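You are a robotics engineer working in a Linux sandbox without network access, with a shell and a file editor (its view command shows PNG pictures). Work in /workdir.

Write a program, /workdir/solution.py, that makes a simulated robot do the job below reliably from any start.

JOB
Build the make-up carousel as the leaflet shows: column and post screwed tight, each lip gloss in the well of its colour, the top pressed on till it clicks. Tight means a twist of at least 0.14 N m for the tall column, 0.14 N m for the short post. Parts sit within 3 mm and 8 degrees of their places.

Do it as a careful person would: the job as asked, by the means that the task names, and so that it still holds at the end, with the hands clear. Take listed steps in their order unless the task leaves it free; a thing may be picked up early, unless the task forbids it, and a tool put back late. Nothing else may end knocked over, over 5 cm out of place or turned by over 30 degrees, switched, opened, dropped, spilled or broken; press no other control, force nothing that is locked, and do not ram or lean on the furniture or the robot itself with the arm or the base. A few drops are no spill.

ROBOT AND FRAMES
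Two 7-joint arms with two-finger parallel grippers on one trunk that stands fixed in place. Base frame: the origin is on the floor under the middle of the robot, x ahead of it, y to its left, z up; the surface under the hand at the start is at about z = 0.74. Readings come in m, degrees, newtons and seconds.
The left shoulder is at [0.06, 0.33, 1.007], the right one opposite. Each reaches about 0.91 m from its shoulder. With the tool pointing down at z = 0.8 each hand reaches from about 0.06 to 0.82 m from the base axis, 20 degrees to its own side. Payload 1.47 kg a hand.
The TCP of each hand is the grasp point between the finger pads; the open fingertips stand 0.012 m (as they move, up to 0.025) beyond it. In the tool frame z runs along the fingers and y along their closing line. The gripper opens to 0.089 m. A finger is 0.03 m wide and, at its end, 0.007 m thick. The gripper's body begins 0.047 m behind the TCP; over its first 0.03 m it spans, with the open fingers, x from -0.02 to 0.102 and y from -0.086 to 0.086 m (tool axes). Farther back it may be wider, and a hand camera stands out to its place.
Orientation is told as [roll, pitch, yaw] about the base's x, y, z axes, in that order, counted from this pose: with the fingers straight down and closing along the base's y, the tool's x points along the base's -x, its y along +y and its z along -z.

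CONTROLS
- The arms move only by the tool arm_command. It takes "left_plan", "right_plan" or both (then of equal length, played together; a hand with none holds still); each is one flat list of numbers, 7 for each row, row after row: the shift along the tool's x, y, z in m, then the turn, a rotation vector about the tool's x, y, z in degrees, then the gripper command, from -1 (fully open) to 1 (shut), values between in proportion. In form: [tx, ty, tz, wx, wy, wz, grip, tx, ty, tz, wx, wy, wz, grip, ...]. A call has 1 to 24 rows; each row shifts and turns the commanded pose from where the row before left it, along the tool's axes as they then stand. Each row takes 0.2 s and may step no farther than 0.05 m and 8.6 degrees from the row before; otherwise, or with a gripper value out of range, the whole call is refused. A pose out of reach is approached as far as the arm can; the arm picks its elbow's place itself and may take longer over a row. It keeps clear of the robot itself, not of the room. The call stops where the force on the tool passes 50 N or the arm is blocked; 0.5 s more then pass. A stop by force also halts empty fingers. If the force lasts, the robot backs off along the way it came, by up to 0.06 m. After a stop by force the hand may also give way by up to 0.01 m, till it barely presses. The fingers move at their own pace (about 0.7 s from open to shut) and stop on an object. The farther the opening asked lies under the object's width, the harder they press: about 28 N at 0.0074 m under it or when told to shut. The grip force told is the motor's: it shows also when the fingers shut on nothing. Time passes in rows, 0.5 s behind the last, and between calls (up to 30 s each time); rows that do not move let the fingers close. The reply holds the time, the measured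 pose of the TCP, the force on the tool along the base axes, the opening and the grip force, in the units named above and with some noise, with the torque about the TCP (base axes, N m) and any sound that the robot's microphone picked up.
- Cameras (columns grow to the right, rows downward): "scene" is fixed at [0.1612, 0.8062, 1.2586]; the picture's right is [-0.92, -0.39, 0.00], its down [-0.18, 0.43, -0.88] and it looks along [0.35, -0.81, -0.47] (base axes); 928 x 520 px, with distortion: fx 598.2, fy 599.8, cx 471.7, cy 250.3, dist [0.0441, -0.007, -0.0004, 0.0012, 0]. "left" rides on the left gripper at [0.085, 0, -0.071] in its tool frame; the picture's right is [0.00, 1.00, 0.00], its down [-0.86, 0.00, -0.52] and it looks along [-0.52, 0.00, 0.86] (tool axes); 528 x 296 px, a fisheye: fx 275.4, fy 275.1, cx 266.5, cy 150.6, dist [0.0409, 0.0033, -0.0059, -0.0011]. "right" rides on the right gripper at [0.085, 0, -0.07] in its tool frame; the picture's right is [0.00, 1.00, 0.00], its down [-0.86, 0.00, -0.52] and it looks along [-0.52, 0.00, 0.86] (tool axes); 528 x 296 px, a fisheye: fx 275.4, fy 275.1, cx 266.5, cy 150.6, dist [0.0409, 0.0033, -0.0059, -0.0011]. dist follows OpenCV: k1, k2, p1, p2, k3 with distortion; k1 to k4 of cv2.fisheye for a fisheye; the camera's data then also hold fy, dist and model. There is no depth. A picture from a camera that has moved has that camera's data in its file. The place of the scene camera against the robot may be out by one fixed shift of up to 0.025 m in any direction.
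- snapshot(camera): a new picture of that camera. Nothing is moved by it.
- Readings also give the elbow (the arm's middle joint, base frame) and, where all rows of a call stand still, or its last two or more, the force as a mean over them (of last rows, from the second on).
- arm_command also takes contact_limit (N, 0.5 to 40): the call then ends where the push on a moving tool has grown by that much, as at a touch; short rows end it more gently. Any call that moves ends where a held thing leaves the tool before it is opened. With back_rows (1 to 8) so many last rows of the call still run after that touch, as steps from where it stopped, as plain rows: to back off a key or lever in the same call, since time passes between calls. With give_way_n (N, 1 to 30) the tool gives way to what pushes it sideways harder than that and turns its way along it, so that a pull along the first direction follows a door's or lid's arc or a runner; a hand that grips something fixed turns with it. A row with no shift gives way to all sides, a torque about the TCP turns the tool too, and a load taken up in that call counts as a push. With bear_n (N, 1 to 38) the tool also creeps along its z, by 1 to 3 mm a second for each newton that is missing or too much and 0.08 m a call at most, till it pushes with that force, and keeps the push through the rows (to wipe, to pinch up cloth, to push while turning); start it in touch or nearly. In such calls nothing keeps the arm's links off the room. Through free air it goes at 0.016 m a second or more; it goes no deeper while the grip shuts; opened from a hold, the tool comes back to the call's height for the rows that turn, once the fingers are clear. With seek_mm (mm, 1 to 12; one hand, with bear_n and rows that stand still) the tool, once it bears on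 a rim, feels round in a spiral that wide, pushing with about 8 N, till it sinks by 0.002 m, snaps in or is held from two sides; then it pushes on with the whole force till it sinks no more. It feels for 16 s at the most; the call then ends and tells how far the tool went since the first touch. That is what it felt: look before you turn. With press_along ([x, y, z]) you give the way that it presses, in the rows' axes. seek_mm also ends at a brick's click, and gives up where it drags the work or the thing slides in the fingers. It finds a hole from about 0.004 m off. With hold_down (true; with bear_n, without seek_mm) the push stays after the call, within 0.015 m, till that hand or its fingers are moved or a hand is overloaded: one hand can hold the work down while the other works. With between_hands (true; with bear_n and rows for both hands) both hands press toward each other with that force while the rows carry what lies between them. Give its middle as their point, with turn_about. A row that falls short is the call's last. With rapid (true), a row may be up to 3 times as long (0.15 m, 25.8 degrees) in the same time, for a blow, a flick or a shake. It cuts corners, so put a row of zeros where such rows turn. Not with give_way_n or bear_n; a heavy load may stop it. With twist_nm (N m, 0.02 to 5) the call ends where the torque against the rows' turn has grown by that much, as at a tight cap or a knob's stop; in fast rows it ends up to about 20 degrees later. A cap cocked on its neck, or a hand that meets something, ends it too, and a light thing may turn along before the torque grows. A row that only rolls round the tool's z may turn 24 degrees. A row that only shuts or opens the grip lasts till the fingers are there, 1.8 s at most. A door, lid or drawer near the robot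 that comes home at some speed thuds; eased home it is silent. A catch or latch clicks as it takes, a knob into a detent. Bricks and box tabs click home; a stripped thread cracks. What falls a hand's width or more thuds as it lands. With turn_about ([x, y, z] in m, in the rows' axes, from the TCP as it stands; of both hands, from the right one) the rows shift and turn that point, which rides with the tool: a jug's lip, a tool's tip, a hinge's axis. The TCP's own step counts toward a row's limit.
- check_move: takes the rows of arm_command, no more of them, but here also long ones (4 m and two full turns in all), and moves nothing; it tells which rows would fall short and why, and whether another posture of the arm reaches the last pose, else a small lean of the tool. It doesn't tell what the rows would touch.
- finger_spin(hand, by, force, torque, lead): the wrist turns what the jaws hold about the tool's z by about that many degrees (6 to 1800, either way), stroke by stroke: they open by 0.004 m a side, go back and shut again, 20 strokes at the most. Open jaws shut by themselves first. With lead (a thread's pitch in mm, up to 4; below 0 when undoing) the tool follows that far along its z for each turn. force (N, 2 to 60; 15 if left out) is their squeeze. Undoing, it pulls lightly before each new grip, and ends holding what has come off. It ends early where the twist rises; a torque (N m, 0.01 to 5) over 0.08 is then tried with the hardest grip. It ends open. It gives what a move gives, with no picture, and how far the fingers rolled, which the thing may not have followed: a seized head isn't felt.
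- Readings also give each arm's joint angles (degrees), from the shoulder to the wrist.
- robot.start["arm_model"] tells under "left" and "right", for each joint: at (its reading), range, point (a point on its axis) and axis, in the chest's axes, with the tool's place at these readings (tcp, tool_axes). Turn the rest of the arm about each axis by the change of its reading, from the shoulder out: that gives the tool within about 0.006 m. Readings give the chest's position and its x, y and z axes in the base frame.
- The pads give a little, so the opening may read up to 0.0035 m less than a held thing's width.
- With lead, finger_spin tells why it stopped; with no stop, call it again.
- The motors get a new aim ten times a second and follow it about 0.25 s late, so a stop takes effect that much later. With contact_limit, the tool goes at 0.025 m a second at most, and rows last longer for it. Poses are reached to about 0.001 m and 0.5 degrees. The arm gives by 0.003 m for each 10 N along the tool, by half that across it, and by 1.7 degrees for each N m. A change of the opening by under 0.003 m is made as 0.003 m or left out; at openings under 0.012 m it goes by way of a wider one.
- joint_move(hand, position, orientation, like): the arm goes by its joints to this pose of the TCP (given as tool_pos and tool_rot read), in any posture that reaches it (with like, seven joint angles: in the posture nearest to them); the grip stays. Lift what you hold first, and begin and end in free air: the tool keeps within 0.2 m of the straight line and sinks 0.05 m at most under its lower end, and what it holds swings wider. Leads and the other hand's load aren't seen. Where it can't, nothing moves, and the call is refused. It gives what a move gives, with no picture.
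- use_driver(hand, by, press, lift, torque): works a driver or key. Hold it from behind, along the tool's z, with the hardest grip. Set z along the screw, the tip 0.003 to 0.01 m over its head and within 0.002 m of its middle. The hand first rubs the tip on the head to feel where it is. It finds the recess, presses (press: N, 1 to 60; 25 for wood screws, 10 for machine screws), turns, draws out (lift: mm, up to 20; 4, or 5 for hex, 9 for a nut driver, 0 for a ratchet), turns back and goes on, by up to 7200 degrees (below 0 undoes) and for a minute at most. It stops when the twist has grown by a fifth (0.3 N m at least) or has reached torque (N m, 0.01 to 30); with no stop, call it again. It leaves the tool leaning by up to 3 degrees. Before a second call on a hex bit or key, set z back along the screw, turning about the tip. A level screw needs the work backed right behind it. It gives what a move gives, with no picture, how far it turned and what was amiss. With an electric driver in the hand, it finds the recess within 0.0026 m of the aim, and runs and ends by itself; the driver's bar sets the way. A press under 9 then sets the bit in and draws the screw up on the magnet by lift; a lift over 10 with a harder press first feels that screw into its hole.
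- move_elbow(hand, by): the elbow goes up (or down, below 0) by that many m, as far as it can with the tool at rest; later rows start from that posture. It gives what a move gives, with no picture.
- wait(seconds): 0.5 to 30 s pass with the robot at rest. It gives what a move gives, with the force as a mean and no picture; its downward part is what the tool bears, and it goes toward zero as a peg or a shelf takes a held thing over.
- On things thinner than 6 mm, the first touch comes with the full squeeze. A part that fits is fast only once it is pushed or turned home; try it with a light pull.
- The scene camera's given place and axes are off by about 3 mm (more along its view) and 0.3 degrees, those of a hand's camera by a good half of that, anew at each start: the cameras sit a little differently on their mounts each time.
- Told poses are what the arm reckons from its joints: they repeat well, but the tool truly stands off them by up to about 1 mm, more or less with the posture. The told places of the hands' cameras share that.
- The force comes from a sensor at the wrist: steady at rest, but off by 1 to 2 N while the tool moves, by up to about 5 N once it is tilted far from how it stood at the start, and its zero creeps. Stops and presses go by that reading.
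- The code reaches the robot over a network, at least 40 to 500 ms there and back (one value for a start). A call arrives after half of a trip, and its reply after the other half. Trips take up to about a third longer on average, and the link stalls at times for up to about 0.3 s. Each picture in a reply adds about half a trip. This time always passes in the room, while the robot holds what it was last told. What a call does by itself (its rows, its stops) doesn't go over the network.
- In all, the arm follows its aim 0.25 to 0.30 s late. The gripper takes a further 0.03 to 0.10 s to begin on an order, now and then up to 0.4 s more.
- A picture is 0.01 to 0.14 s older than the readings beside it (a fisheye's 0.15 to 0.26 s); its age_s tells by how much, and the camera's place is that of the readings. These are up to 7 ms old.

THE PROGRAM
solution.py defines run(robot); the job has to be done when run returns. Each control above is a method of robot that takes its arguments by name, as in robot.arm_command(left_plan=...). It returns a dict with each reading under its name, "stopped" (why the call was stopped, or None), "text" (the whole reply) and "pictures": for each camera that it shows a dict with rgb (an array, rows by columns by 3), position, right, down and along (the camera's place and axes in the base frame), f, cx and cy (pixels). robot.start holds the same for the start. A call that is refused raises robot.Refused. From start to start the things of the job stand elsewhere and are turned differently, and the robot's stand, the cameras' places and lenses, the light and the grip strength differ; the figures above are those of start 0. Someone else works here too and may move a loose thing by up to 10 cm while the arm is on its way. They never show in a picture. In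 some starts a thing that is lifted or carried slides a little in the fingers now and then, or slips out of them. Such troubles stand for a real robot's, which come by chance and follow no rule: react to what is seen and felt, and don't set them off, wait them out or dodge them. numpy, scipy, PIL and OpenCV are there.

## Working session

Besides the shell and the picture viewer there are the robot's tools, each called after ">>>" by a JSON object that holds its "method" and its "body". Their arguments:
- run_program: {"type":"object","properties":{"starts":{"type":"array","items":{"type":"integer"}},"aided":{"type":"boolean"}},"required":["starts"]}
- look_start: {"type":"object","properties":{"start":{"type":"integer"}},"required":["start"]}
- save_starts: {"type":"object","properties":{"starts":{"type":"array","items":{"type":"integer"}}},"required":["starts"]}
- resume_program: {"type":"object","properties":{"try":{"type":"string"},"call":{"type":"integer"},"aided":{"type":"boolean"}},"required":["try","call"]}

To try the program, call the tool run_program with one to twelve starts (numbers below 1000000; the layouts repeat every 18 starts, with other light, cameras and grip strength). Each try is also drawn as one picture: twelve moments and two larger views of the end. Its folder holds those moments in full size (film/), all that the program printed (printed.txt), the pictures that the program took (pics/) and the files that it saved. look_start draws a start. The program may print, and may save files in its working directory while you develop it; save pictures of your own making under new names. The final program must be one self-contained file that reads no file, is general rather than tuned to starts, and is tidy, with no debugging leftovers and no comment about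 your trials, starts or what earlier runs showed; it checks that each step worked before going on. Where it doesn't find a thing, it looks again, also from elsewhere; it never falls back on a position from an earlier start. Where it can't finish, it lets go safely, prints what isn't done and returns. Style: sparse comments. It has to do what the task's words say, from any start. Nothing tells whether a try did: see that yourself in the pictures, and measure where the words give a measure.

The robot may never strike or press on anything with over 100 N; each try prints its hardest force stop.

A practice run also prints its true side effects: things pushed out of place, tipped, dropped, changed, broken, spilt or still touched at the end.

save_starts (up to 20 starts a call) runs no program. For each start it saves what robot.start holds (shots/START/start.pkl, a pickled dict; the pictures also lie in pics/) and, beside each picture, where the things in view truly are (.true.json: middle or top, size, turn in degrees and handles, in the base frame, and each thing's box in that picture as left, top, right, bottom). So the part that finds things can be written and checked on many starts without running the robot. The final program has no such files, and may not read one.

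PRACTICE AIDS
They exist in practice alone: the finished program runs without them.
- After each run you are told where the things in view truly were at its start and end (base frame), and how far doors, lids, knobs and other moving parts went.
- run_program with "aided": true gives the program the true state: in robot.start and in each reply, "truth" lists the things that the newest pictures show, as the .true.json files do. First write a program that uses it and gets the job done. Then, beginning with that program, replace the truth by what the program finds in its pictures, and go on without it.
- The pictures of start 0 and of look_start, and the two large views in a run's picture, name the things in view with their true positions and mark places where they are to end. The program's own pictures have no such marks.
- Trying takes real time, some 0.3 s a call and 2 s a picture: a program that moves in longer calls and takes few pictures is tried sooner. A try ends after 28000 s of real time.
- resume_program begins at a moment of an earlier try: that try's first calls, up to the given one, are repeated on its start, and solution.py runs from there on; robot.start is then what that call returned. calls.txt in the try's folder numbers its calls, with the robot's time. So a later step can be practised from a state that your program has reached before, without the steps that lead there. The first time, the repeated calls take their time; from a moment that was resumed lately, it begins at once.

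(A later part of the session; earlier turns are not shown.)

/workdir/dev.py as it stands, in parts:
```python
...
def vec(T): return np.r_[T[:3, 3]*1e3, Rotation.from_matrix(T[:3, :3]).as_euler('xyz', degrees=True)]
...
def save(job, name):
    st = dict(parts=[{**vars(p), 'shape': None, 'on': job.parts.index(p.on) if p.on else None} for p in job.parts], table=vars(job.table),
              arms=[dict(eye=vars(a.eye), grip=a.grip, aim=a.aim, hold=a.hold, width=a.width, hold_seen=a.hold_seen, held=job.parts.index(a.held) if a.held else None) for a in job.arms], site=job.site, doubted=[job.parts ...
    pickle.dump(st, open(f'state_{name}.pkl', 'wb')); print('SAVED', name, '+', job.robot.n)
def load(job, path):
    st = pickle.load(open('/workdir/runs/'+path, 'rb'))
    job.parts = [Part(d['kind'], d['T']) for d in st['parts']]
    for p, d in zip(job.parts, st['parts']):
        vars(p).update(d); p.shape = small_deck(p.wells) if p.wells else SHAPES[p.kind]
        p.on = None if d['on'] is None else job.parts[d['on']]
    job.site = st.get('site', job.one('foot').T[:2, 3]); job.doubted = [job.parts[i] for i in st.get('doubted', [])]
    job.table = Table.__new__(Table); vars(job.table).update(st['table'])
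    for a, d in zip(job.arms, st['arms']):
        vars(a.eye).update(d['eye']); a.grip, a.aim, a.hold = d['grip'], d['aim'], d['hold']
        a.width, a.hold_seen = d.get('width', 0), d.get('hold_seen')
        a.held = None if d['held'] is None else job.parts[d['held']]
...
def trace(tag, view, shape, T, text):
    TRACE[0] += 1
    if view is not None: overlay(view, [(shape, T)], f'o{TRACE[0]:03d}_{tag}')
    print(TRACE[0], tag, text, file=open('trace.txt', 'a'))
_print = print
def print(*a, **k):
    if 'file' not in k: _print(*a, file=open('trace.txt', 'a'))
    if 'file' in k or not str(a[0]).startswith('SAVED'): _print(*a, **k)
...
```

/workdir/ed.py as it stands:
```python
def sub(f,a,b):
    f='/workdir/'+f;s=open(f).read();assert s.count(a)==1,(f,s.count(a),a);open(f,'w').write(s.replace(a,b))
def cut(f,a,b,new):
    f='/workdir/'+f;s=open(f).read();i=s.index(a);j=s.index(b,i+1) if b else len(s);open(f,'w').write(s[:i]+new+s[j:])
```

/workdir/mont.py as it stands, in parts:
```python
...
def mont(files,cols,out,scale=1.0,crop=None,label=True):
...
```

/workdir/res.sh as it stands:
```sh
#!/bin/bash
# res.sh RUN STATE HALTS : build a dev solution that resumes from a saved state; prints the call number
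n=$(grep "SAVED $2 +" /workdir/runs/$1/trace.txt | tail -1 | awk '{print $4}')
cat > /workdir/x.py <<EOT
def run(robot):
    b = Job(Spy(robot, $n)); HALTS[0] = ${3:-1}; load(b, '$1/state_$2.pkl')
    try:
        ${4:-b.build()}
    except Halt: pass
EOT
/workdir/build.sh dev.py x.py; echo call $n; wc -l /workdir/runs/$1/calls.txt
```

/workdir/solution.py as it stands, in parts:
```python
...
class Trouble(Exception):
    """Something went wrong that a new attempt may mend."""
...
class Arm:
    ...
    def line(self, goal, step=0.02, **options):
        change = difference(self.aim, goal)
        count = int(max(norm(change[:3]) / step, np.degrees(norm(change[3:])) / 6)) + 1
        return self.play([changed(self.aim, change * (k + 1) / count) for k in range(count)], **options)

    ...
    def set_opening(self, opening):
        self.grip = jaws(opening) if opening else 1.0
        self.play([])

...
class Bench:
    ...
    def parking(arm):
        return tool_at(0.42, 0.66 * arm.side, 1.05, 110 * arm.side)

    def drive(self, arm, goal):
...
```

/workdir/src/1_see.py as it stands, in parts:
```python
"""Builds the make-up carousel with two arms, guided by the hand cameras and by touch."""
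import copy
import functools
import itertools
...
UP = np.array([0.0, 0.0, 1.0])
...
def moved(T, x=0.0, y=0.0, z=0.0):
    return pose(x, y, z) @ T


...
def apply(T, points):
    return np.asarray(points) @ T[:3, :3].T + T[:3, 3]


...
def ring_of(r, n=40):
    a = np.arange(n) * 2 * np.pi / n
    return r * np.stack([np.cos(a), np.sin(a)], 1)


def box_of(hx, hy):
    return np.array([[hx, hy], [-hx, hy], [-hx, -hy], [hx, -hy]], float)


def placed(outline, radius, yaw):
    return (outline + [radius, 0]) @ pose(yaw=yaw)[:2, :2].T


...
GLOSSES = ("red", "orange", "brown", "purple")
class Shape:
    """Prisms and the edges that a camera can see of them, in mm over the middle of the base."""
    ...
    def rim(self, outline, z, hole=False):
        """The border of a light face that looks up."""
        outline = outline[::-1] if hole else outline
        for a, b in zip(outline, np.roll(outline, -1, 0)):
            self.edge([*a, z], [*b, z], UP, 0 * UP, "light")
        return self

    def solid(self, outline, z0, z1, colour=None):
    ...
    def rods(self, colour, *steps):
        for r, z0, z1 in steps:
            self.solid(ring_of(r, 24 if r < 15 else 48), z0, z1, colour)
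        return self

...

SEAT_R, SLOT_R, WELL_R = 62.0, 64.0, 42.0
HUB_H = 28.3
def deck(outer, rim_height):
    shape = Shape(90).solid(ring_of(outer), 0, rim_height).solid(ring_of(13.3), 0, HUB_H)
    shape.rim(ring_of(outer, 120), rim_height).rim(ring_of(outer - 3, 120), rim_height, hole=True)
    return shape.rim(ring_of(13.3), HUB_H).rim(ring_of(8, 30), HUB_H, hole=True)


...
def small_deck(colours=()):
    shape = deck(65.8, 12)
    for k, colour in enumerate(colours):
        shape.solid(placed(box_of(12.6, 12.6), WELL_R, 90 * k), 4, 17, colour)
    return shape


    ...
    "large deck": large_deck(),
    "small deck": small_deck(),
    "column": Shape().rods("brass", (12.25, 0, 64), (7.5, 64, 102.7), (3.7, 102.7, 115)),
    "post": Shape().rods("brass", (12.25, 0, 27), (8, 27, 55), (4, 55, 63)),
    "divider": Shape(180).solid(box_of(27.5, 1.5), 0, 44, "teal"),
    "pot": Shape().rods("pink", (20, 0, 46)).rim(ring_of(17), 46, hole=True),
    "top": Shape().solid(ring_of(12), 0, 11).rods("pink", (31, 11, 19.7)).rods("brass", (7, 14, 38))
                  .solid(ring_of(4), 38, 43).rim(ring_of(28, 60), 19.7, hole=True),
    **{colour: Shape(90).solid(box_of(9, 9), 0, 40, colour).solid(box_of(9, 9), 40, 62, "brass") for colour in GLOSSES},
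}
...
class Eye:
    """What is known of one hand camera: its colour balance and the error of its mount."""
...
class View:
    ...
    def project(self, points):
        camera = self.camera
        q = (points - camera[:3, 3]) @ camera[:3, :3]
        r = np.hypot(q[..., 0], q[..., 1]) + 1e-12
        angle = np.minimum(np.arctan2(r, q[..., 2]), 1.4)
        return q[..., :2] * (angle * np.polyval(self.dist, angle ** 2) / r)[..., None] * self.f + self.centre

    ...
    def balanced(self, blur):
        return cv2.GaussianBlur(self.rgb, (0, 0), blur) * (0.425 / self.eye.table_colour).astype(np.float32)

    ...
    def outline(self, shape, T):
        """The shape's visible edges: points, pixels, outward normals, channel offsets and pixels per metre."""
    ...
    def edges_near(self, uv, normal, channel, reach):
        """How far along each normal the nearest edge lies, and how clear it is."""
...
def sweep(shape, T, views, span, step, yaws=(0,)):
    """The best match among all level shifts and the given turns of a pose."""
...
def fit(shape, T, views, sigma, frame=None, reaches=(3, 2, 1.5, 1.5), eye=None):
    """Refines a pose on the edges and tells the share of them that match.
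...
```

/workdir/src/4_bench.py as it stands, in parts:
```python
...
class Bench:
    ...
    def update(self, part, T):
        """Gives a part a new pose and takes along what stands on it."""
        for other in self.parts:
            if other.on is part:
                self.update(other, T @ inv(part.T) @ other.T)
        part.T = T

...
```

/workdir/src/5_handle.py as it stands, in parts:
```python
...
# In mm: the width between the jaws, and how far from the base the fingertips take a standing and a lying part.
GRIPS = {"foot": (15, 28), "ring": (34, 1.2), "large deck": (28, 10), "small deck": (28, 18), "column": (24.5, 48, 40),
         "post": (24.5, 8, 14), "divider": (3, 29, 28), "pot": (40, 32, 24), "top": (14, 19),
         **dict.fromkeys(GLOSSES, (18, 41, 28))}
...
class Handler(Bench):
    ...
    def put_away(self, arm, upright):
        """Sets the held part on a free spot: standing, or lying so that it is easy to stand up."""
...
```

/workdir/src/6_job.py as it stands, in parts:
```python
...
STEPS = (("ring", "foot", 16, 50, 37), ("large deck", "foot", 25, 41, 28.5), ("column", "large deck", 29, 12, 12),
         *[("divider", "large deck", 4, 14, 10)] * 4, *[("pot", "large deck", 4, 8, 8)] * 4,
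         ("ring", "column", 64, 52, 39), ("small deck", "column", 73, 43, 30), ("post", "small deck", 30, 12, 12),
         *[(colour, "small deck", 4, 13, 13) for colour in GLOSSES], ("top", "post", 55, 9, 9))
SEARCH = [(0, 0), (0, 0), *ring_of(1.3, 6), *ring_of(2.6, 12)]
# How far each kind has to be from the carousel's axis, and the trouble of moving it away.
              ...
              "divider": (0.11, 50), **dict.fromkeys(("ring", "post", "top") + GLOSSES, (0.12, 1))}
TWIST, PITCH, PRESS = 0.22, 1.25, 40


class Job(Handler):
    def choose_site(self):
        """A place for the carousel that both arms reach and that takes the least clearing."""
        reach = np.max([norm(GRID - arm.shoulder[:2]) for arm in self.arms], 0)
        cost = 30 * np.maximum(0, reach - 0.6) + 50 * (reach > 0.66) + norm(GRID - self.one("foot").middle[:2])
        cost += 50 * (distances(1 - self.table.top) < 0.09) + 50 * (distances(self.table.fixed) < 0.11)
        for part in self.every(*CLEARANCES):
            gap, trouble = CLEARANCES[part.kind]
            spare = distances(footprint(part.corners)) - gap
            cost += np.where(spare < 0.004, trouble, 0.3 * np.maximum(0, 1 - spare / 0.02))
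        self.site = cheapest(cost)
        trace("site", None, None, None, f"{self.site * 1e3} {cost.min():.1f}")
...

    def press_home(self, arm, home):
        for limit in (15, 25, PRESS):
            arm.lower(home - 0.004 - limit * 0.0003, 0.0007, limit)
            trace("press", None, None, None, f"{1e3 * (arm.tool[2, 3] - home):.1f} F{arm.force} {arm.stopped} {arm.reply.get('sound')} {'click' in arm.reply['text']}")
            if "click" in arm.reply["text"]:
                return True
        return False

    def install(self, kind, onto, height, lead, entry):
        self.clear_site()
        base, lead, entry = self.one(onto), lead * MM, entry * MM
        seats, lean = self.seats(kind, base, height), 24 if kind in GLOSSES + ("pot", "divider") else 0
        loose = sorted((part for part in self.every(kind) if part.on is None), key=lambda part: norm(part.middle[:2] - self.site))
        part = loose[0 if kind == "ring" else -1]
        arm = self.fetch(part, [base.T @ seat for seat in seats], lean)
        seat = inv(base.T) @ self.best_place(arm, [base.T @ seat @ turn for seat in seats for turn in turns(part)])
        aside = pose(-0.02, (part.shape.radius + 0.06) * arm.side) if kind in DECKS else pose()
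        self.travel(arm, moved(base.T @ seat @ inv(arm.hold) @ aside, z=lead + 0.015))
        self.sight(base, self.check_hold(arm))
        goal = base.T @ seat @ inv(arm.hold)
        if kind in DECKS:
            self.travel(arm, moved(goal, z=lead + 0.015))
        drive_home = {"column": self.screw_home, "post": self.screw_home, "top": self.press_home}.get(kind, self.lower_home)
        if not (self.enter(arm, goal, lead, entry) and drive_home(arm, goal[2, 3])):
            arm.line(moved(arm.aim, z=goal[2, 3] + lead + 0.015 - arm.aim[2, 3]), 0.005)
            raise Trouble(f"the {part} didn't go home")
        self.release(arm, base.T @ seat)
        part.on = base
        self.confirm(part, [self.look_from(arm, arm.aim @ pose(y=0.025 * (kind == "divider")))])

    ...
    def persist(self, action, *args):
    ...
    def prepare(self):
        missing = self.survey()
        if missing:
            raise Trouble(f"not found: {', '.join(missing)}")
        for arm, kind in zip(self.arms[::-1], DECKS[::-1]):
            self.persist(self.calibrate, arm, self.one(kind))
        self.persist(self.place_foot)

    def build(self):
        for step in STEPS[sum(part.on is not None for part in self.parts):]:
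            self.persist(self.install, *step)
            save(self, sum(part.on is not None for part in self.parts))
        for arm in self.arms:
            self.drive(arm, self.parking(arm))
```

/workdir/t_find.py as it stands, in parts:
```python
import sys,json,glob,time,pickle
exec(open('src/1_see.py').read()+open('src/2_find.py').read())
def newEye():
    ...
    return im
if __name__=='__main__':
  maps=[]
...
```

```bash
cd /workdir && cat runs/026_start0/trace.txt; cp runs/026_start0/dims.pkl v/dims.pkl; cat > t_dims.py <<'EOF'
import pickle,sys
exec(open('src/1_see.py').read()+open('src/2_find.py').read()+open('src/3_arm.py').read()+open('dev.py').read())
e,D=pickle.load(open('v/dims.pkl','rb'));eye=Eye.__new__(Eye);vars(eye).update(e)
def views(kind):
    out=[]
    for d in D[kind][2]:
        v=View.__new__(View);vars(v).update(d);v.eye=eye;v.rgb=v.rgb.astype(np.float32);out.append(v)
    return out
def crops(kind,shape,T,name,r=60,k=4):
    ims=[]
    for v in views(kind):
        im=np.clip(v.balanced(.1)*290,0,255).astype(np.uint8)[:,:,::-1]
        c=v.project(apply(T,[0,0,shape.height/2])).astype(int);im=np.pad(im,((r,r),(r,r),(0,0)))[c[1]:c[1]+2*r,c[0]:c[0]+2*r]
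        im=cv2.resize(im,None,fx=k,fy=k,interpolation=cv2.INTER_CUBIC)
        for x,y in (v.outline(shape,T)[1]-c+r+.5)*k-.5: cv2.circle(im,(int(x*8),int(y*8)),6,(0,255,0),-1,cv2.LINE_AA,3)
        ims.append(im)
    return np.hstack(ims)
def tune(kind,make,p,sigma=(5,5,0,0,0,0),fixed=(),rounds=12):
    vs=views(kind);T=D[kind][0];p=np.array(p,float)
    T=fit(make(*p),sweep(make(*p),T,vs,.006,.001),vs,sigma)[0]
    def score(p):
        s=make(*p);T2=fit(s,T,vs,sigma,reaches=(2,1.5))[0];tot=n=0
        for v in vs:
            _,uv,nr,ch,J=v.outline(s,T2);o,w=v.edges_near(uv,nr,ch,3);tot+=(w/(1+(o/.6)**2)).sum();n+=len(o)
        return tot/n,T2
    best,T=score(p)
    for step in (1,1,.5,.5,.25,.25,.12)[:rounds]:
        for i in range(len(p)):
            if i in fixed: continue
            for sgn in (1,-1):
                while True:
                    q=p.copy();q[i]+=sgn*step;s,T2=score(q)
                    if s<=best+2e-4: break
                    p,best,T=q,s,T2
    _print(kind,p,round(best,3),vec(T));return make(*p),T
if __name__=='__main__':
    W=D['small deck'][1]
    def sd(ro,ri,rh,hr,hb,hh,R,w,z0,z1):
        s=Shape(90).solid(ring_of(ro),0,rh).solid(ring_of(hr),0,hh)
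        s.rim(ring_of(ro,120),rh).rim(ring_of(ri,120),rh,hole=True).rim(ring_of(hr),hh).rim(ring_of(hb,30),hh,hole=True)
        for k,c in enumerate(W): s.solid(placed(box_of(w,w),R,90*k),z0,z1,c)
        return s
    rows=[]
    s,T=tune('small deck',sd,[65.8,62.8,12,13.3,8,28.3,44,12.6,4,17],(5,5,0,0,0,5));rows.append(crops('small deck',s,T,'',120,1.6*1))
    s,T=tune('post',lambda a,b,c,d,e,f:Shape().rods('brass',(a,0,b),(c,b,d),(e,d,f)),[12.25,27,8,55,4,64],(5,5,1,0,0,5));rows.append(crops('post',s,T,'',64,3))
    s,T=tune('column',lambda a,b,c,d,e,f,z:Shape().rods('brass',(a,z,b),(c,b,d),(e,d,f)),[12.25,66,7.5,103.5,3.7,115.5,0]);rows.append(crops('column',s,T,'',96,2))
    s,T=tune('top',lambda R,a,b,r,k,c,d:Shape().solid(ring_of(12),0,11).rods('pink',(R,a,b)).rods('brass',(k,c,d)).rim(ring_of(r,60),b,hole=True),[31,11,19.7,28,7,14,38]);rows.append(crops('top',s,T,'',64,3))
    s,T=tune('red',lambda a,b,c:Shape(90).solid(box_of(a,a),0,b,'red').solid(box_of(a,a),b,c,'brass'),[9,40,62],(5,5,0,0,0,10));rows.append(crops('red',s,T,'',64,3))
    from mont import mont
    mont(rows,1,'v/a.png')
EOF
time python3 t_dims.py
```

```text
1 cal right 0.90 [ 0.2  2.5 -1.2  0.1  0.1  0.1]
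small deck [66.2 63.3 11.5 13.3  8.  28.1 44.1 12.3  4.8 17.1] 0.666 [ 455.6 -274.1  740.     0.2   -0.    32.9]
post [12.2 26.2  8.6 55.8  4.1 64.8] 0.635 [438.9 -34.4 752.7  90.   -0.  -24.4]
column [ 12.1  65.    7.2 103.    3.7 115.1   2. ] 0.433 [ 514.9 -424.8  748.    -0.    -0.    -0. ]
top [31.  12.8 20.1 28.1  6.8 14.6 37.6] 0.768 [ 675.9 -275.1  740.     0.     0.    -0. ]
red [ 8.6 39.  62. ] 0.592 [ 573.8 -475.1  740.     0.    -0.    62.3]
real	0m17.278s
user	0m16.792s
sys	0m0.417s
```

View /workdir/v/a.png

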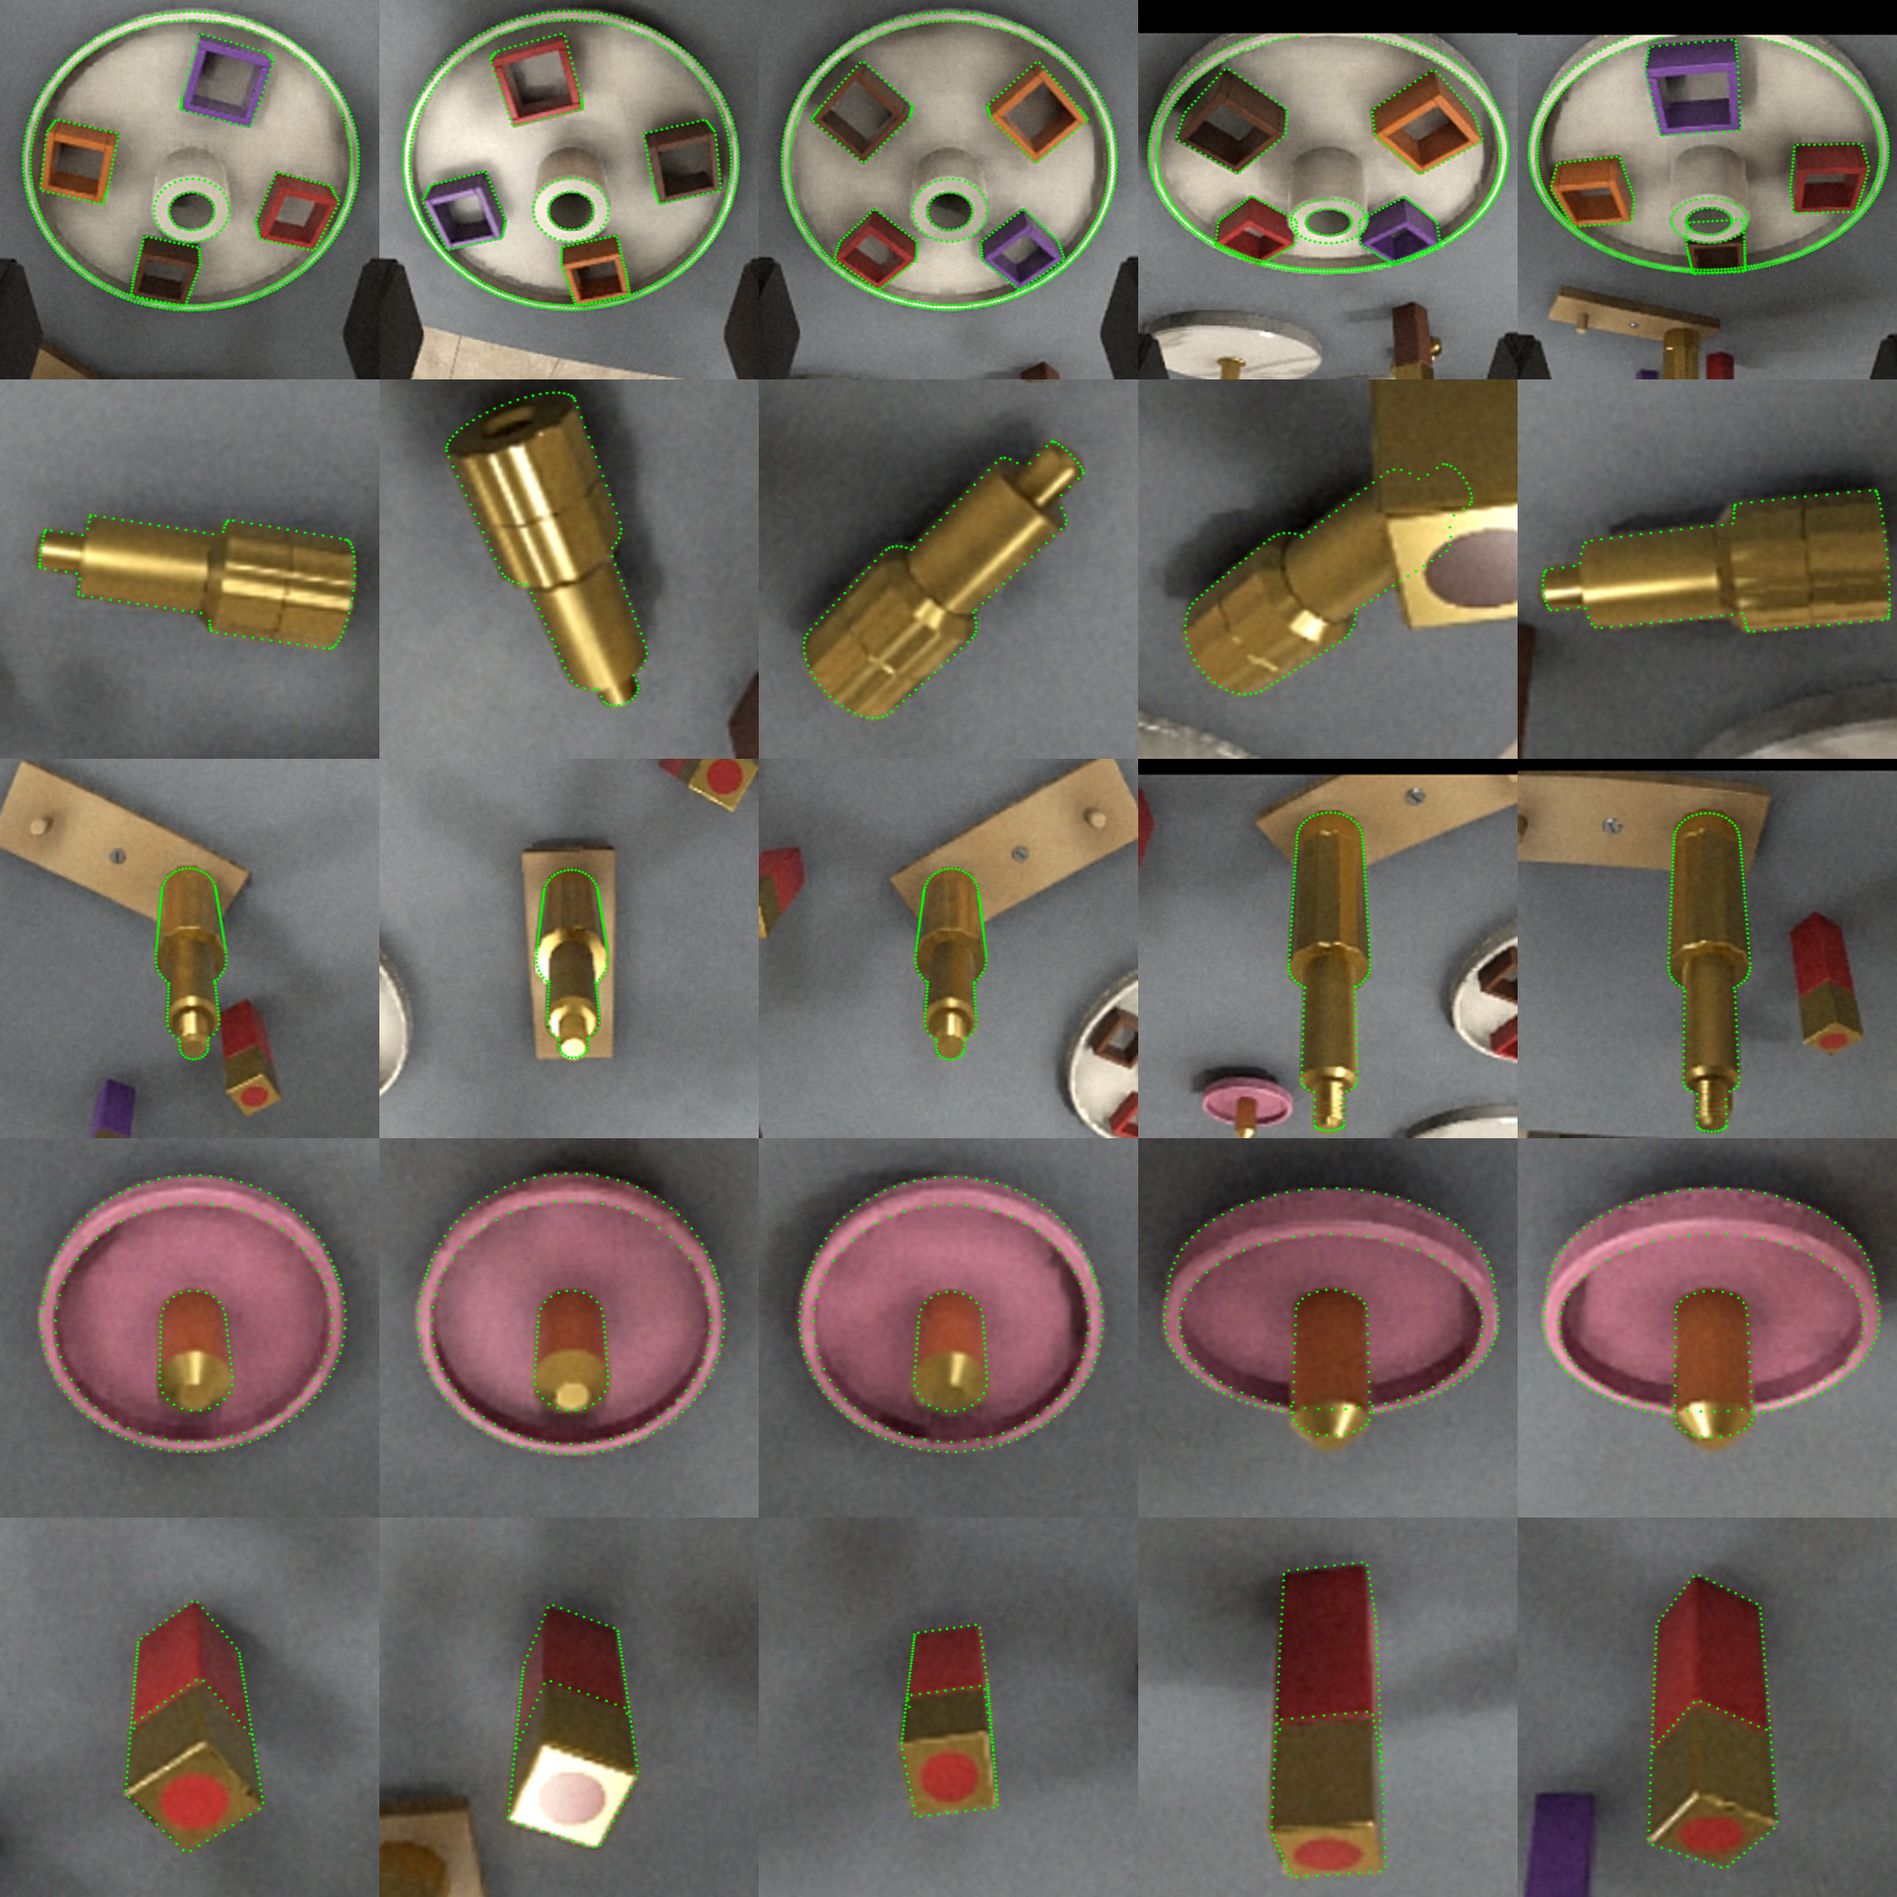

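```bash
cd /workdir && python3 - <<'EOF'
from ed import *
sub('src/1_see.py','62.0, 64.0, 42.0','62.0, 64.0, 44.0')
sub('src/1_see.py','deck(65.8, 12)','deck(66.2, 11.7)')
sub('src/1_see.py','box_of(12.6, 12.6), WELL_R, 90 * k), 4, 17,','box_of(12.4, 12.4), WELL_R, 90 * k), 4.5, 17.1,')
sub('src/1_see.py','(12.25, 0, 64), (7.5, 64, 102.7), (3.7, 102.7, 115))','(12.2, 0, 65.5), (7.3, 65.5, 103), (3.7, 103, 115.2))')
sub('src/1_see.py','(12.25, 0, 27), (8, 27, 55), (4, 55, 63))','(12.3, 0, 26.3), (8.6, 26.3, 55.8), (4.1, 55.8, 64.8))')
sub('src/1_see.py','''solid(ring_of(12), 0, 11).rods("pink", (31, 11, 19.7)).rods("brass", (7, 14, 38))''','''solid(ring_of(12), 0, 12.5).rods("pink", (31, 12.5, 20)).rods("brass", (6.9, 14.7, 38))''')
sub('src/1_see.py','ring_of(28, 60), 19.7,','ring_of(28, 60), 20,')
sub('src/1_see.py','''Shape(90).solid(box_of(9, 9), 0, 40, colour).solid(box_of(9, 9), 40, 62, "brass") for colour in GLOSSES}''','''Shape(90).solid(box_of(8.7, 8.7), 0, 39, colour).solid(box_of(8.8, 8.8), 39, 62, "brass")
       for colour in GLOSSES}''')
sub('src/5_handle.py','"small deck": (28, 18)','"small deck": (27.5, 18)')
sub('src/5_handle.py','"top": (14, 19)','"top": (14, 17.5)')
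cut('src/6_job.py','STEPS = ','SEARCH =','''STEPS = (("ring", "foot", 16, 50, 37), ("large deck", "foot", 25, 41, 28.5), ("column", "large deck", 29.4, 12, 12),
         *[("divider", "large deck", 3.6, 14, 10)] * 4, *[("pot", "large deck", 3.6, 8, 8)] * 4,
         ("ring", "column", 66, 50, 37), ("small deck", "column", 75, 41, 28), ("post", "small deck", 29, 12, 12),
         *[(colour, "small deck", 3.6, 13, 13) for colour in GLOSSES], ("top", "post", 56, 7.5, 7.5))
''')
sub('src/6_job.py','1.25, 40','1.25, 37')
cut('src/6_job.py','    def press_home(','    def install(','''    def press_home(self, arm, home):
        for _ in range(16):
            arm.line(moved(arm.aim, z=-0.002), 0.0007)
            trace("press", None, None, None, f"{1e3 * (arm.tool[2, 3] - home):.1f} F{arm.force} {arm.stopped} {arm.reply.get('heard')}")
            if "snap" in arm.reply["text"] or "click" in arm.reply["text"]:
                arm.line(moved(arm.aim, z=0.0003 * max(0, arm.force[2] - 3)), 0.001)
                return True
            if arm.force[2] > PRESS or arm.stopped:
                break
        return False

''')
sub('src/6_job.py','''            arm.line(moved(arm.aim, z=goal[2, 3] + lead + 0.015 - arm.aim[2, 3]), 0.005)
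            raise Trouble(f"the {part} didn't go home")
''','''            arm.line(moved(arm.aim, z=goal[2, 3] + lead + 0.015 - arm.aim[2, 3]), 0.002, contact_limit=7)
            raise Trouble(f"the {part} didn't go home")
''')
cut('src/6_job.py','    def build(',None,'''    def build(self):
        for step in STEPS[self.done:]:
            self.persist(self.install, *step)
            self.done += 1
            save(self, self.done)

    def finish(self):
        """Lets go of everything and takes the hands away."""
        for arm in self.arms:
            with contextlib.suppress(Trouble, self.robot.Refused):
                if arm.held and arm.gripping:
                    self.put_away(arm, arm.held.upright)
            with contextlib.suppress(Trouble, self.robot.Refused):
                arm.held = None
                arm.set_opening(0.089)
                self.drive(arm, self.parking(arm))


def run(robot):
    job = Job(robot)
    try:
        job.prepare()
        job.build()
        print("The carousel is built.")
    except (Trouble, robot.Refused) as trouble:
        print(f"Stopped, as {trouble}. Not fitted: {', '.join(step[0] for step in STEPS[job.done:])}.")
    job.finish()
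''')
sub('src/6_job.py','''class Job(Handler):
''','''class Job(Handler):
    done = 0

''')
sub('src/1_see.py','import copy\n','import contextlib\nimport copy\n')
sub('dev.py',"site=job.site,","done=job.done, site=job.site,")
sub('dev.py',"    job.site = st.get(","    job.done = st.get('done', sum(p.on is not None for p in job.parts))\n    job.site = st.get(")
sub('full.sh','''b.build()
    except Halt: pass''','''b.build(); b.finish(); print('BUILT')
    except Halt: pass
    except Trouble as t: print('GAVE UP', t)''')
sub('res.sh','''    except Halt: pass''','''        b.finish(); print('BUILT')
    except Halt: pass
    except Trouble as t: print('GAVE UP', t)''')
EOF
cat > final.sh <<'EOF'
#!/bin/bash
cd /workdir
cat src/[1-9]_*.py | grep -v '^ *\(trace\|save\|halt\)(' > solution.py && python3 -m py_compile solution.py && wc -l solution.py
EOF
chmod +x final.sh; ./final.sh; ./full.sh 2
```

```text
1326 solution.py
1427 solution.py
```

>>> {"method": "run_program", "body": {"starts": [1,2,3,4], "aided": true}}

```text
start 1: the program ran to its end; ended at 1370 s after 695 calls; force stops 0; side effects: none; picture: runs/027_start1/film.png
truly, at the start (base frame, m): carousel foot middle [0.672, 0.0, 0.773], turned -92.0 degrees; bearing ring middle [0.547, -0.054, 0.744], turned 147.0 degrees; bearing ring middle [0.499, -0.119, 0.744], turned 48.0 degrees; divider middle [0.528, 0.38, 0.768], turned -90.0 degrees; brush pot middle [0.732, 0.122, 0.763], turned -73.0 degrees; divider middle [0.561, 0.38, 0.768], turned -90.0 degrees; brush pot middle [0.811, 0.016, 0.763], turned -42.0 degrees; divider middle [0.6, 0.38, 0.768], turned -90.0 degrees; brush pot middle [0.724, 0.399, 0.763], turned 85.0 degrees; divider middle [0.636, 0.38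, 0.768], turned -90.0 degrees; brush pot middle [0.833, 0.234, 0.763], turned -117.0 degrees; lip gloss middle [0.5, -0.362, 0.771], turned 67.0 degrees; lip gloss middle [0.698, 0.245, 0.771], turned -35.0 degrees; lip gloss middle [0.483, -0.216, 0.771], turned 44.0 degrees; lip gloss middle [0.816, -0.234, 0.771], turned 43.0 degrees; large deck middle [0.569, 0.187, 0.754], turned -1.0 degrees
truly, at the end (base frame, m): carousel foot middle [0.573, 0.003, 0.773], turned -136.0 degrees; divider middle [0.627, 0.04, 0.791], turned 33.0 degrees; brush pot middle [0.513, 0.015, 0.792], turned -176.0 degrees; divider middle [0.61, -0.05, 0.791], turned -57.0 degrees; brush pot middle [0.634, -0.01, 0.792], turned -130.0 degrees; divider middle [0.54, 0.057, 0.791], turned 123.0 degrees; brush pot middle [0.56, -0.058, 0.792], turned 43.0 degrees; divider middle [0.519, -0.031, 0.791], turned -147.0 degrees; brush pot middle [0.586, 0.063, 0.792], turned 127.0 degrees; lip gloss middle [0.615, 0.016, 0.904], turned 107.0 degrees; lip gloss middle [0.561, 0.044, 0.904], turned -73.0 degrees; lip gloss middle [0.531, -0.011, 0.904], turned 17.0 degrees; lip gloss middle [0.587, -0.04, 0.904], turned -73.0 degrees; large deck middle [0.573, 0.003, 0.779], turned -57.0 degrees; small deck middle [0.573, 0.002, 0.883], turned 17.0 degrees; tall column middle [0.573, 0.003, 0.852], turned -69.0 degrees
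Trying again: the orange lip gloss didn't go home.
Trying again: the brown lip gloss didn't go home.
BUILT

start 2: the program ran to its end; ended at 231 s after 116 calls; force stops 0; side effects: none; picture: runs/027_start2/film.png
truly, at the start (base frame, m): carousel foot middle [0.556, -0.084, 0.773], turned -88.0 degrees; bearing ring middle [0.579, -0.253, 0.744], turned 134.0 degrees; bearing ring middle [0.389, -0.128, 0.744], turned 19.0 degrees; divider middle [0.428, 0.28, 0.768], turned -90.0 degrees; brush pot middle [0.74, -0.105, 0.763], turned 73.0 degrees; divider middle [0.461, 0.28, 0.768], turned -90.0 degrees; brush pot middle [0.396, -0.036, 0.763], turned 23.0 degrees; divider middle [0.5, 0.28, 0.768], turned -90.0 degrees; brush pot middle [0.711, 0.214, 0.763], turned -178.0 degrees; divider middle [0.536, 0.28, 0.768], turned -90.0 degrees; brush pot middle [0.603, 0.391, 0.763], turned 6.0 degrees; lip gloss middle [0.588, -0.428, 0.771], turned 133.0 degrees; lip gloss middle [0.635, 0.024, 0.771], turned 16.0 degrees; lip gloss middle [0.761, -0.231, 0.771], turned -118.0 degrees; lip gloss middle [0.682, -0.063, 0.771], turned 43.0 degrees; large deck middle [0.48, 0.12, 0.754], turned -80.0 degrees
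truly, at the end (base frame, m): carousel foot middle [0.556, -0.084, 0.773], turned -88.0 degrees; bearing ring middle [0.579, -0.253, 0.744], turned 134.0 degrees; bearing ring middle [0.389, -0.128, 0.744], turned 19.0 degrees; divider middle [0.428, 0.28, 0.768], turned -90.0 degrees; brush pot middle [0.74, -0.105, 0.763], turned 73.0 degrees; divider middle [0.461, 0.28, 0.768], turned -90.0 degrees; brush pot middle [0.396, -0.036, 0.763], turned 23.0 degrees; divider middle [0.5, 0.28, 0.768], turned -90.0 degrees; brush pot middle [0.711, 0.214, 0.763], turned -178.0 degrees; divider middle [0.536, 0.28, 0.768], turned -90.0 degrees; brush pot middle [0.603, 0.391, 0.763], turned 6.0 degrees; lip gloss middle [0.588, -0.428, 0.771], turned 133.0 degrees; lip gloss middle [0.635, 0.024, 0.771], turned 16.0 degrees; lip gloss middle [0.761, -0.231, 0.771], turned -118.0 degrees; lip gloss middle [0.682, -0.063, 0.771], turned 43.0 degrees; large deck middle [0.48, 0.12, 0.754], turned -80.0 degrees
Trying again: the small deck isn't where it should be.
Trying again: the small deck is nowhere to be seen.
Trying again: the small deck is nowhere to be seen.

start 3: the program ran to its end; ended at 362 s after 146 calls; force stops 0; side effects: none; picture: runs/027_start3/film.png
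truly, at the start (base frame, m): carousel foot middle [0.61, 0.05, 0.773], turned -90.0 degrees; bearing ring middle [0.495, 0.047, 0.744], turned 176.0 degrees; bearing ring middle [0.761, 0.199, 0.744], turned -70.0 degrees; divider middle [0.478, 0.43, 0.768], turned -90.0 degrees; brush pot middle [0.503, 0.107, 0.763], turned 96.0 degrees; divider middle [0.511, 0.43, 0.768], turned -90.0 degrees; brush pot middle [0.731, 0.341, 0.763], turned -144.0 degrees; divider middle [0.55, 0.43, 0.768], turned -90.0 degrees; brush pot middle [0.743, 0.089, 0.763], turned 137.0 degrees; divider middle [0.586, 0.43, 0.768], turned -90.0 degrees; brush pot middle [0.65, 0.433, 0.763], turned 160.0 degrees; lip gloss middle [0.691, 0.177, 0.771], turned 144.0 degrees; lip gloss middle [0.422, 0.047, 0.771], turned 25.0 degrees; lip gloss middle [0.788, 0.015, 0.771], turned 134.0 degrees; lip gloss middle [0.691, -0.081, 0.771], turned 26.0 degrees; large deck middle [0.526, 0.268, 0.754], turned -79.0 degrees
truly, at the end (base frame, m): carousel foot middle [0.465, -0.11, 0.773], turned -135.0 degrees; bearing ring middle [0.761, 0.199, 0.744], turned -70.0 degrees; divider middle [0.478, 0.43, 0.768], turned -90.0 degrees; brush pot middle [0.503, 0.107, 0.763], turned 96.0 degrees; divider middle [0.511, 0.43, 0.768], turned -90.0 degrees; brush pot middle [0.731, 0.341, 0.763], turned -144.0 degrees; divider middle [0.55, 0.43, 0.768], turned -90.0 degrees; brush pot middle [0.743, 0.089, 0.763], turned 137.0 degrees; divider middle [0.586, 0.43, 0.768], turned -90.0 degrees; brush pot middle [0.65, 0.433, 0.763], turned 160.0 degrees; lip gloss middle [0.691, 0.177, 0.771], turned 144.0 degrees; lip gloss middle [0.422, 0.047, 0.771], turned 25.0 degrees; lip gloss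 middle [0.788, 0.015, 0.771], turned 134.0 degrees; lip gloss middle [0.691, -0.081, 0.771], turned 26.0 degrees; large deck middle [0.466, -0.111, 0.779], turned -120.0 degrees; small deck middle [0.496, 0.59, 0.754], turned 90.0 degrees
Trying again: no way to take the divider.
Trying again: no way to take the divider.
Trying again: no way to take the divider.

start 4: the program ran to its end; ended at 1076 s after 543 calls; force stops 0; side effects: none; picture: runs/027_start4/film.png
truly, at the start (base frame, m): carousel foot middle [0.591, -0.047, 0.773], turned -78.0 degrees; bearing ring middle [0.452, -0.117, 0.744], turned -25.0 degrees; bearing ring middle [0.776, -0.138, 0.744], turned -67.0 degrees; divider middle [0.478, 0.33, 0.768], turned -90.0 degrees; brush pot middle [0.756, 0.015, 0.763], turned -24.0 degrees; divider middle [0.511, 0.33, 0.768], turned -90.0 degrees; brush pot middle [0.761, 0.098, 0.763], turned 149.0 degrees; divider middle [0.55, 0.33, 0.768], turned -90.0 degrees; brush pot middle [0.558, 0.447, 0.763], turned 85.0 degrees; divider middle [0.586, 0.33, 0.768], turned -90.0 degrees; brush pot middle [0.755, 0.289, 0.763], turned -46.0 degrees; lip gloss middle [0.8, -0.249, 0.771], turned 30.0 degrees; lip gloss middle [0.693, -0.312, 0.771], turned 93.0 degrees; lip gloss middle [0.715, -0.254, 0.771], turned -10.0 degrees; lip gloss middle [0.68, 0.106, 0.771], turned 147.0 degrees; large deck middle [0.532, 0.156, 0.754], turned -93.0 degrees
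truly, at the end (base frame, m): carousel foot middle [0.556, -0.027, 0.773], turned -112.0 degrees; divider middle [0.507, -0.07, 0.791], turned -137.0 degrees; brush pot middle [0.617, -0.03, 0.792], turned 93.0 degrees; divider middle [0.601, 0.017, 0.791], turned -137.0 degrees; brush pot middle [0.559, 0.034, 0.792], turned 13.0 degrees; divider middle [0.598, -0.076, 0.791], turned -47.0 degrees; brush pot middle [0.554, -0.09, 0.792], turned 24.0 degrees; divider middle [0.511, 0.018, 0.791], turned -47.0 degrees; brush pot middle [0.494, -0.025, 0.792], turned -80.0 degrees; lip gloss middle [0.59, 0.002, 0.904], turned 40.0 degrees; lip gloss middle [0.527, 0.007, 0.904], turned 130.0 degrees; lip gloss middle [0.523, -0.055, 0.904], turned 40.0 degrees; lip gloss middle [0.585, -0.061, 0.904], turned 130.0 degrees; large deck middle [0.556, -0.027, 0.779], turned -137.0 degrees; small deck middle [0.556, -0.027, 0.883], turned 40.0 degrees; tall column middle [0.556, -0.027, 0.852], turned -59.0 degrees
BUILT
```

```bash
cd /workdir
cut -c1-200 runs/027_start2/trace.txt; echo; grep -v gauge runs/027_start3/trace.txt | cut -c1-150 | head -12; echo; grep -n -B22 -A3 "orange lip gloss didn't" runs/027_start1/trace.txt | cut -c1-130 | grep -v " try " ; grep -n -B25 "orange lip gloss didn't" runs/027_start1/trace.txt | grep " try " | head -4;  grep -B8 -A3 "brown lip gloss didn't" runs/027_start1/trace.txt | cut -c1-130; grep press runs/027_start[14]/trace.txt
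```

```text
Trying again: the small deck isn't where it should be.
SAVED trouble0 + 27
1 search small deck [(np.float64(0.01), array([290.4,  -8.7, 740. ,   0. ,  -0. , -33.8])), (np.float64(0.0), array([282.3,  21.8, 740. ,  -0. ,  -0. , -16.3]))]
2 search small deck [(np.float64(0.01), array([ 868. , -189.4,  740. ,   -0. ,    0. ,   51.6])), (np.float64(0.0), array([360.8, 478.6, 740. ,   0. ,  -0. ,  21.6]))]
3 search small deck [(np.float64(0.01), array([ 862.4, -207.9,  740. ,   -0. ,    0. ,  -31.4])), (np.float64(0.0), array([219.1, 176.8, 740. ,   0. ,   0. , -43.9]))]
Trying again: the small deck is nowhere to be seen.
SAVED trouble3 + 72
4 search small deck [(np.float64(0.0), array([282.1,  50.4, 740. ,   0. ,   0. , -17.4])), (np.float64(0.0), array([ 494.6, -222.5,  740. ,   -0. ,   -0. ,  -50.4]))]
5 search small deck [(np.float64(0.04), array([ 855.2, -336.2,  740. ,    0. ,    0. , -112.1])), (np.float64(0.02), array([ 868.7, -188.9,  740. ,   -0. ,    0. ,   51.6]))]
6 search small deck [(np.float64(0.03), array([ 854.3, -335.9,  740. ,    0. ,    0. ,  -98.3])), (np.float64(0.02), array([ 867.4, -188.8,  740. ,   -0. ,    0. ,   74.8]))]
Trying again: the small deck is nowhere to be seen.
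SAVED trouble6 + 116

1 cal right 0.85 [ 2.2 -0.5 -0.   0.2  0.1  0.1]
2 cal left 0.85 [1.3 0.3 0.8 0.  0.  0. ]
3 site [ 467.5 -110. ] 2.2
4 sight small deck 0.60 [ 0.6  0.3 -0.  -0.  -0.  -0.1]
7 took left 0.0268 [ 0.3 -0.2 -0.2] [ 512.6 -145.6  781.8  179.8    0.2   51.6]
9 down True [ 0.7  0.3 -0.2 -0.  -0.1 -0.2] [-0.3 -0.1 -0.1] [495. 590. 740.   0.   0.  90.]
10 sight foot 0.74 [ 0.8  1.6  0.  -0.   0.  -0. ]
13 took left 0.0151 [ 1.  -0.4  0.1] [609.4  50.1 792.9 179.8  -0.2  45. ]
15 down True [-1.1  0.2  0.   0.2  0.2 -0.2] [ 0.1  0.3 -5.3] [ 467.5 -110.   740.     0.     0.   -45. ]
16 sight foot 0.51 [-0.5  0.5  0.   0.   0.   0. ]
SAVED 0 + 66
17 sight ring 0.99 [-0.1  4.   0.   0.   0.   0. ]

190-176 spin 0.6 'fingers rolled: 520.0\nstrokes: 5\nstopped: the twist at the wrist rose to the torque asked for'
191-177 sight post 0.75 [-1.3 -0.3  0.  -0.  -0.   0. ]
192-SAVED 14 + 466
193-178 sight red lip gloss 0.65 [ 2.   1.2  0.  -0.  -0.  -0.4]
194-179 gauge red lip gloss 0.84 [-0.6 -0.3 -0.1  0.1 -0.  -0.1] true [-0.9 -0.5 -0.2]
195-180 gauge red lip gloss 0.85 [ 0.1 -0.4 -1.8  0.2 -1.4  0.1] true [-0.9 -0.5 -0.2]
196-181 took right 0.0184 [0.9 0.2 1. ] [ 500.7 -362.6  806.   179.6   -0.2  -24.3]
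197-182 blocked out of reach [ 607.1  -18.1 1028.8 -179.9   -0.3   13.6] [615.9  16.1 967.2 180.   -0.1  17.2]
198-183 gauge red lip gloss 0.55 [-0.6 -0.   1.5  0.   1.4 -0.1] true [-0.4 -0.3 -0.3]
199-184 sight small deck 0.66 [-0.6  0.1 -0.  -0.  -0.  -2. ]
201-186 home -0.3 F[-0.1 -0.3  5.1] 
202-187 sight red lip gloss 0.49 [3.4 1.2 0.  0.  0.  3.6]
203-SAVED 15 + 487
204-188 sight orange lip gloss 0.74 [ 1.4  1.5 -0.  -0.   0.   1.6]
205-189 gauge orange lip gloss 0.80 [-0.6 -0.  -0.   0.  -0.1  0.1] true [-0.4 -0.2 -0.1]
206-190 gauge orange lip gloss 0.86 [ 0.3 -0.  -2.2 -0.1 -2.1 -0. ] true [-0.4 -0.2 -0.1]
207-191 took right 0.0180 [0.8 0.4 1.1] [ 483.5 -215.8  806.4  180.    -0.2   44. ]
208-192 gauge orange lip gloss 0.22 [11.  -0.3  0.6  0.1  8.4 -0.5] true [0.2 0.  0.3]
209-193 sight small deck 0.60 [ 0.2 -0.1 -0.   0.   0.   0.2]
211-195 home 9.0 F[1.1 0.3 2.5] HIT
212:Trying again: the orange lip gloss didn't go home.
213-SAVED trouble195 + 501
214-196 gauge orange lip gloss 0.25 [-3.4 -0.1  6.5  0.  -0.1 -0.1] true [-6.7 -0.5 -1.2]
215-197 gauge orange lip gloss 0.56 [-6.3  0.4 -2.5 -0.2 -4.3  0.2] true [-3.9  0.5 -7.5]
187-173 try 0.0 0.0 at[-0.   0.2] z6.7 F[0.5 0.2 0.4] 
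200-185 try 0.0 0.0 at[ 0.2 -0.2] z7.3 F[1.  0.3 0.7] 
210-194 try 0.0 0.0 at[-0.6 -0.7] z9.1 F[0.9 0.2 3.4] 
222 sight brown lip gloss 0.62 [ 0.3  1.3 -0.  -0.  -0.   6.3]
223 gauge brown lip gloss 0.60 [-0.6 -0.3 -0.   0.1 -0.  -0.4] true [-0.4 -0.6 -0.2]
224 gauge brown lip gloss 0.66 [ 0.3 -0.4 -1.7  0.2 -0.9 -0.4] true [-0.4 -0.6 -0.2]
225 took right 0.0180 [0.9 0.1 0.7] [ 811.6 -239.5  804.4  179.5  -15.8   42.2]
226 gauge brown lip gloss 0.40 [-1.4  0.1  2.9 -0.1  1.7  0.3] true [ 0.6 -1.  -0.2]
227 sight small deck 0.58 [-0.1 -0.1 -0.   0.   0.   1.6]
228 try 0.0 0.0 at[2.4 0.3] z8.6 F[0.7 0.3 0.1] 
229 home -2.8 F[0.8 0.  1.1] 
Trying again: the brown lip gloss didn't go home.
SAVED trouble229 + 599
230 gauge brown lip gloss 0.30 [ 1.2  0.1 -1.3 -0.  -0.6  0.1] true [ 2.1 -0.5 -2.4]
231 gauge brown lip gloss 0.82 [ 0.7 -0.4 -1.1  0.2 -0.5  0.5] true [ 2.4 -0.3 -2.7]
runs/027_start1/trace.txt:265 press 1.4 F[1.3 2.4 1.6] None None
runs/027_start1/trace.txt:266 press 1.3 F[0.6 2.2 4.6] None None
runs/027_start1/trace.txt:267 press 1.2 F[-0.1  1.5  7.2] None None
runs/027_start1/trace.txt:268 press 1.2 F[-0.7  1.2  9.6] None None
runs/027_start1/trace.txt:269 press 1.1 F[-1.4  0.9 12.2] None None
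runs/027_start1/trace.txt:270 press 0.8 F[-2.4  0.3 14.7] None None
runs/027_start1/trace.txt:271 press -0.1 F[-2.8  0.5 16. ] None snap
runs/027_start4/trace.txt:209 press 0.7 F[0.6 0.4 0.7] None None
runs/027_start4/trace.txt:210 press 0.6 F[0.2 0.  4. ] None None
runs/027_start4/trace.txt:211 press 0.5 F[ 0.  -0.4  6.6] None None
runs/027_start4/trace.txt:212 press 0.5 F[ 0.5 -0.2  8.6] None None
runs/027_start4/trace.txt:213 press 0.4 F[-0.5 -0.8 11.5] None None
runs/027_start4/trace.txt:214 press 0.4 F[-1.7 -0.5 13.9] None None
runs/027_start4/trace.txt:215 press 0.3 F[-2.9 -1.3 16.6] None None
runs/027_start4/trace.txt:216 press -0.5 F[-3.9 -1.7 17.7] None snap
```

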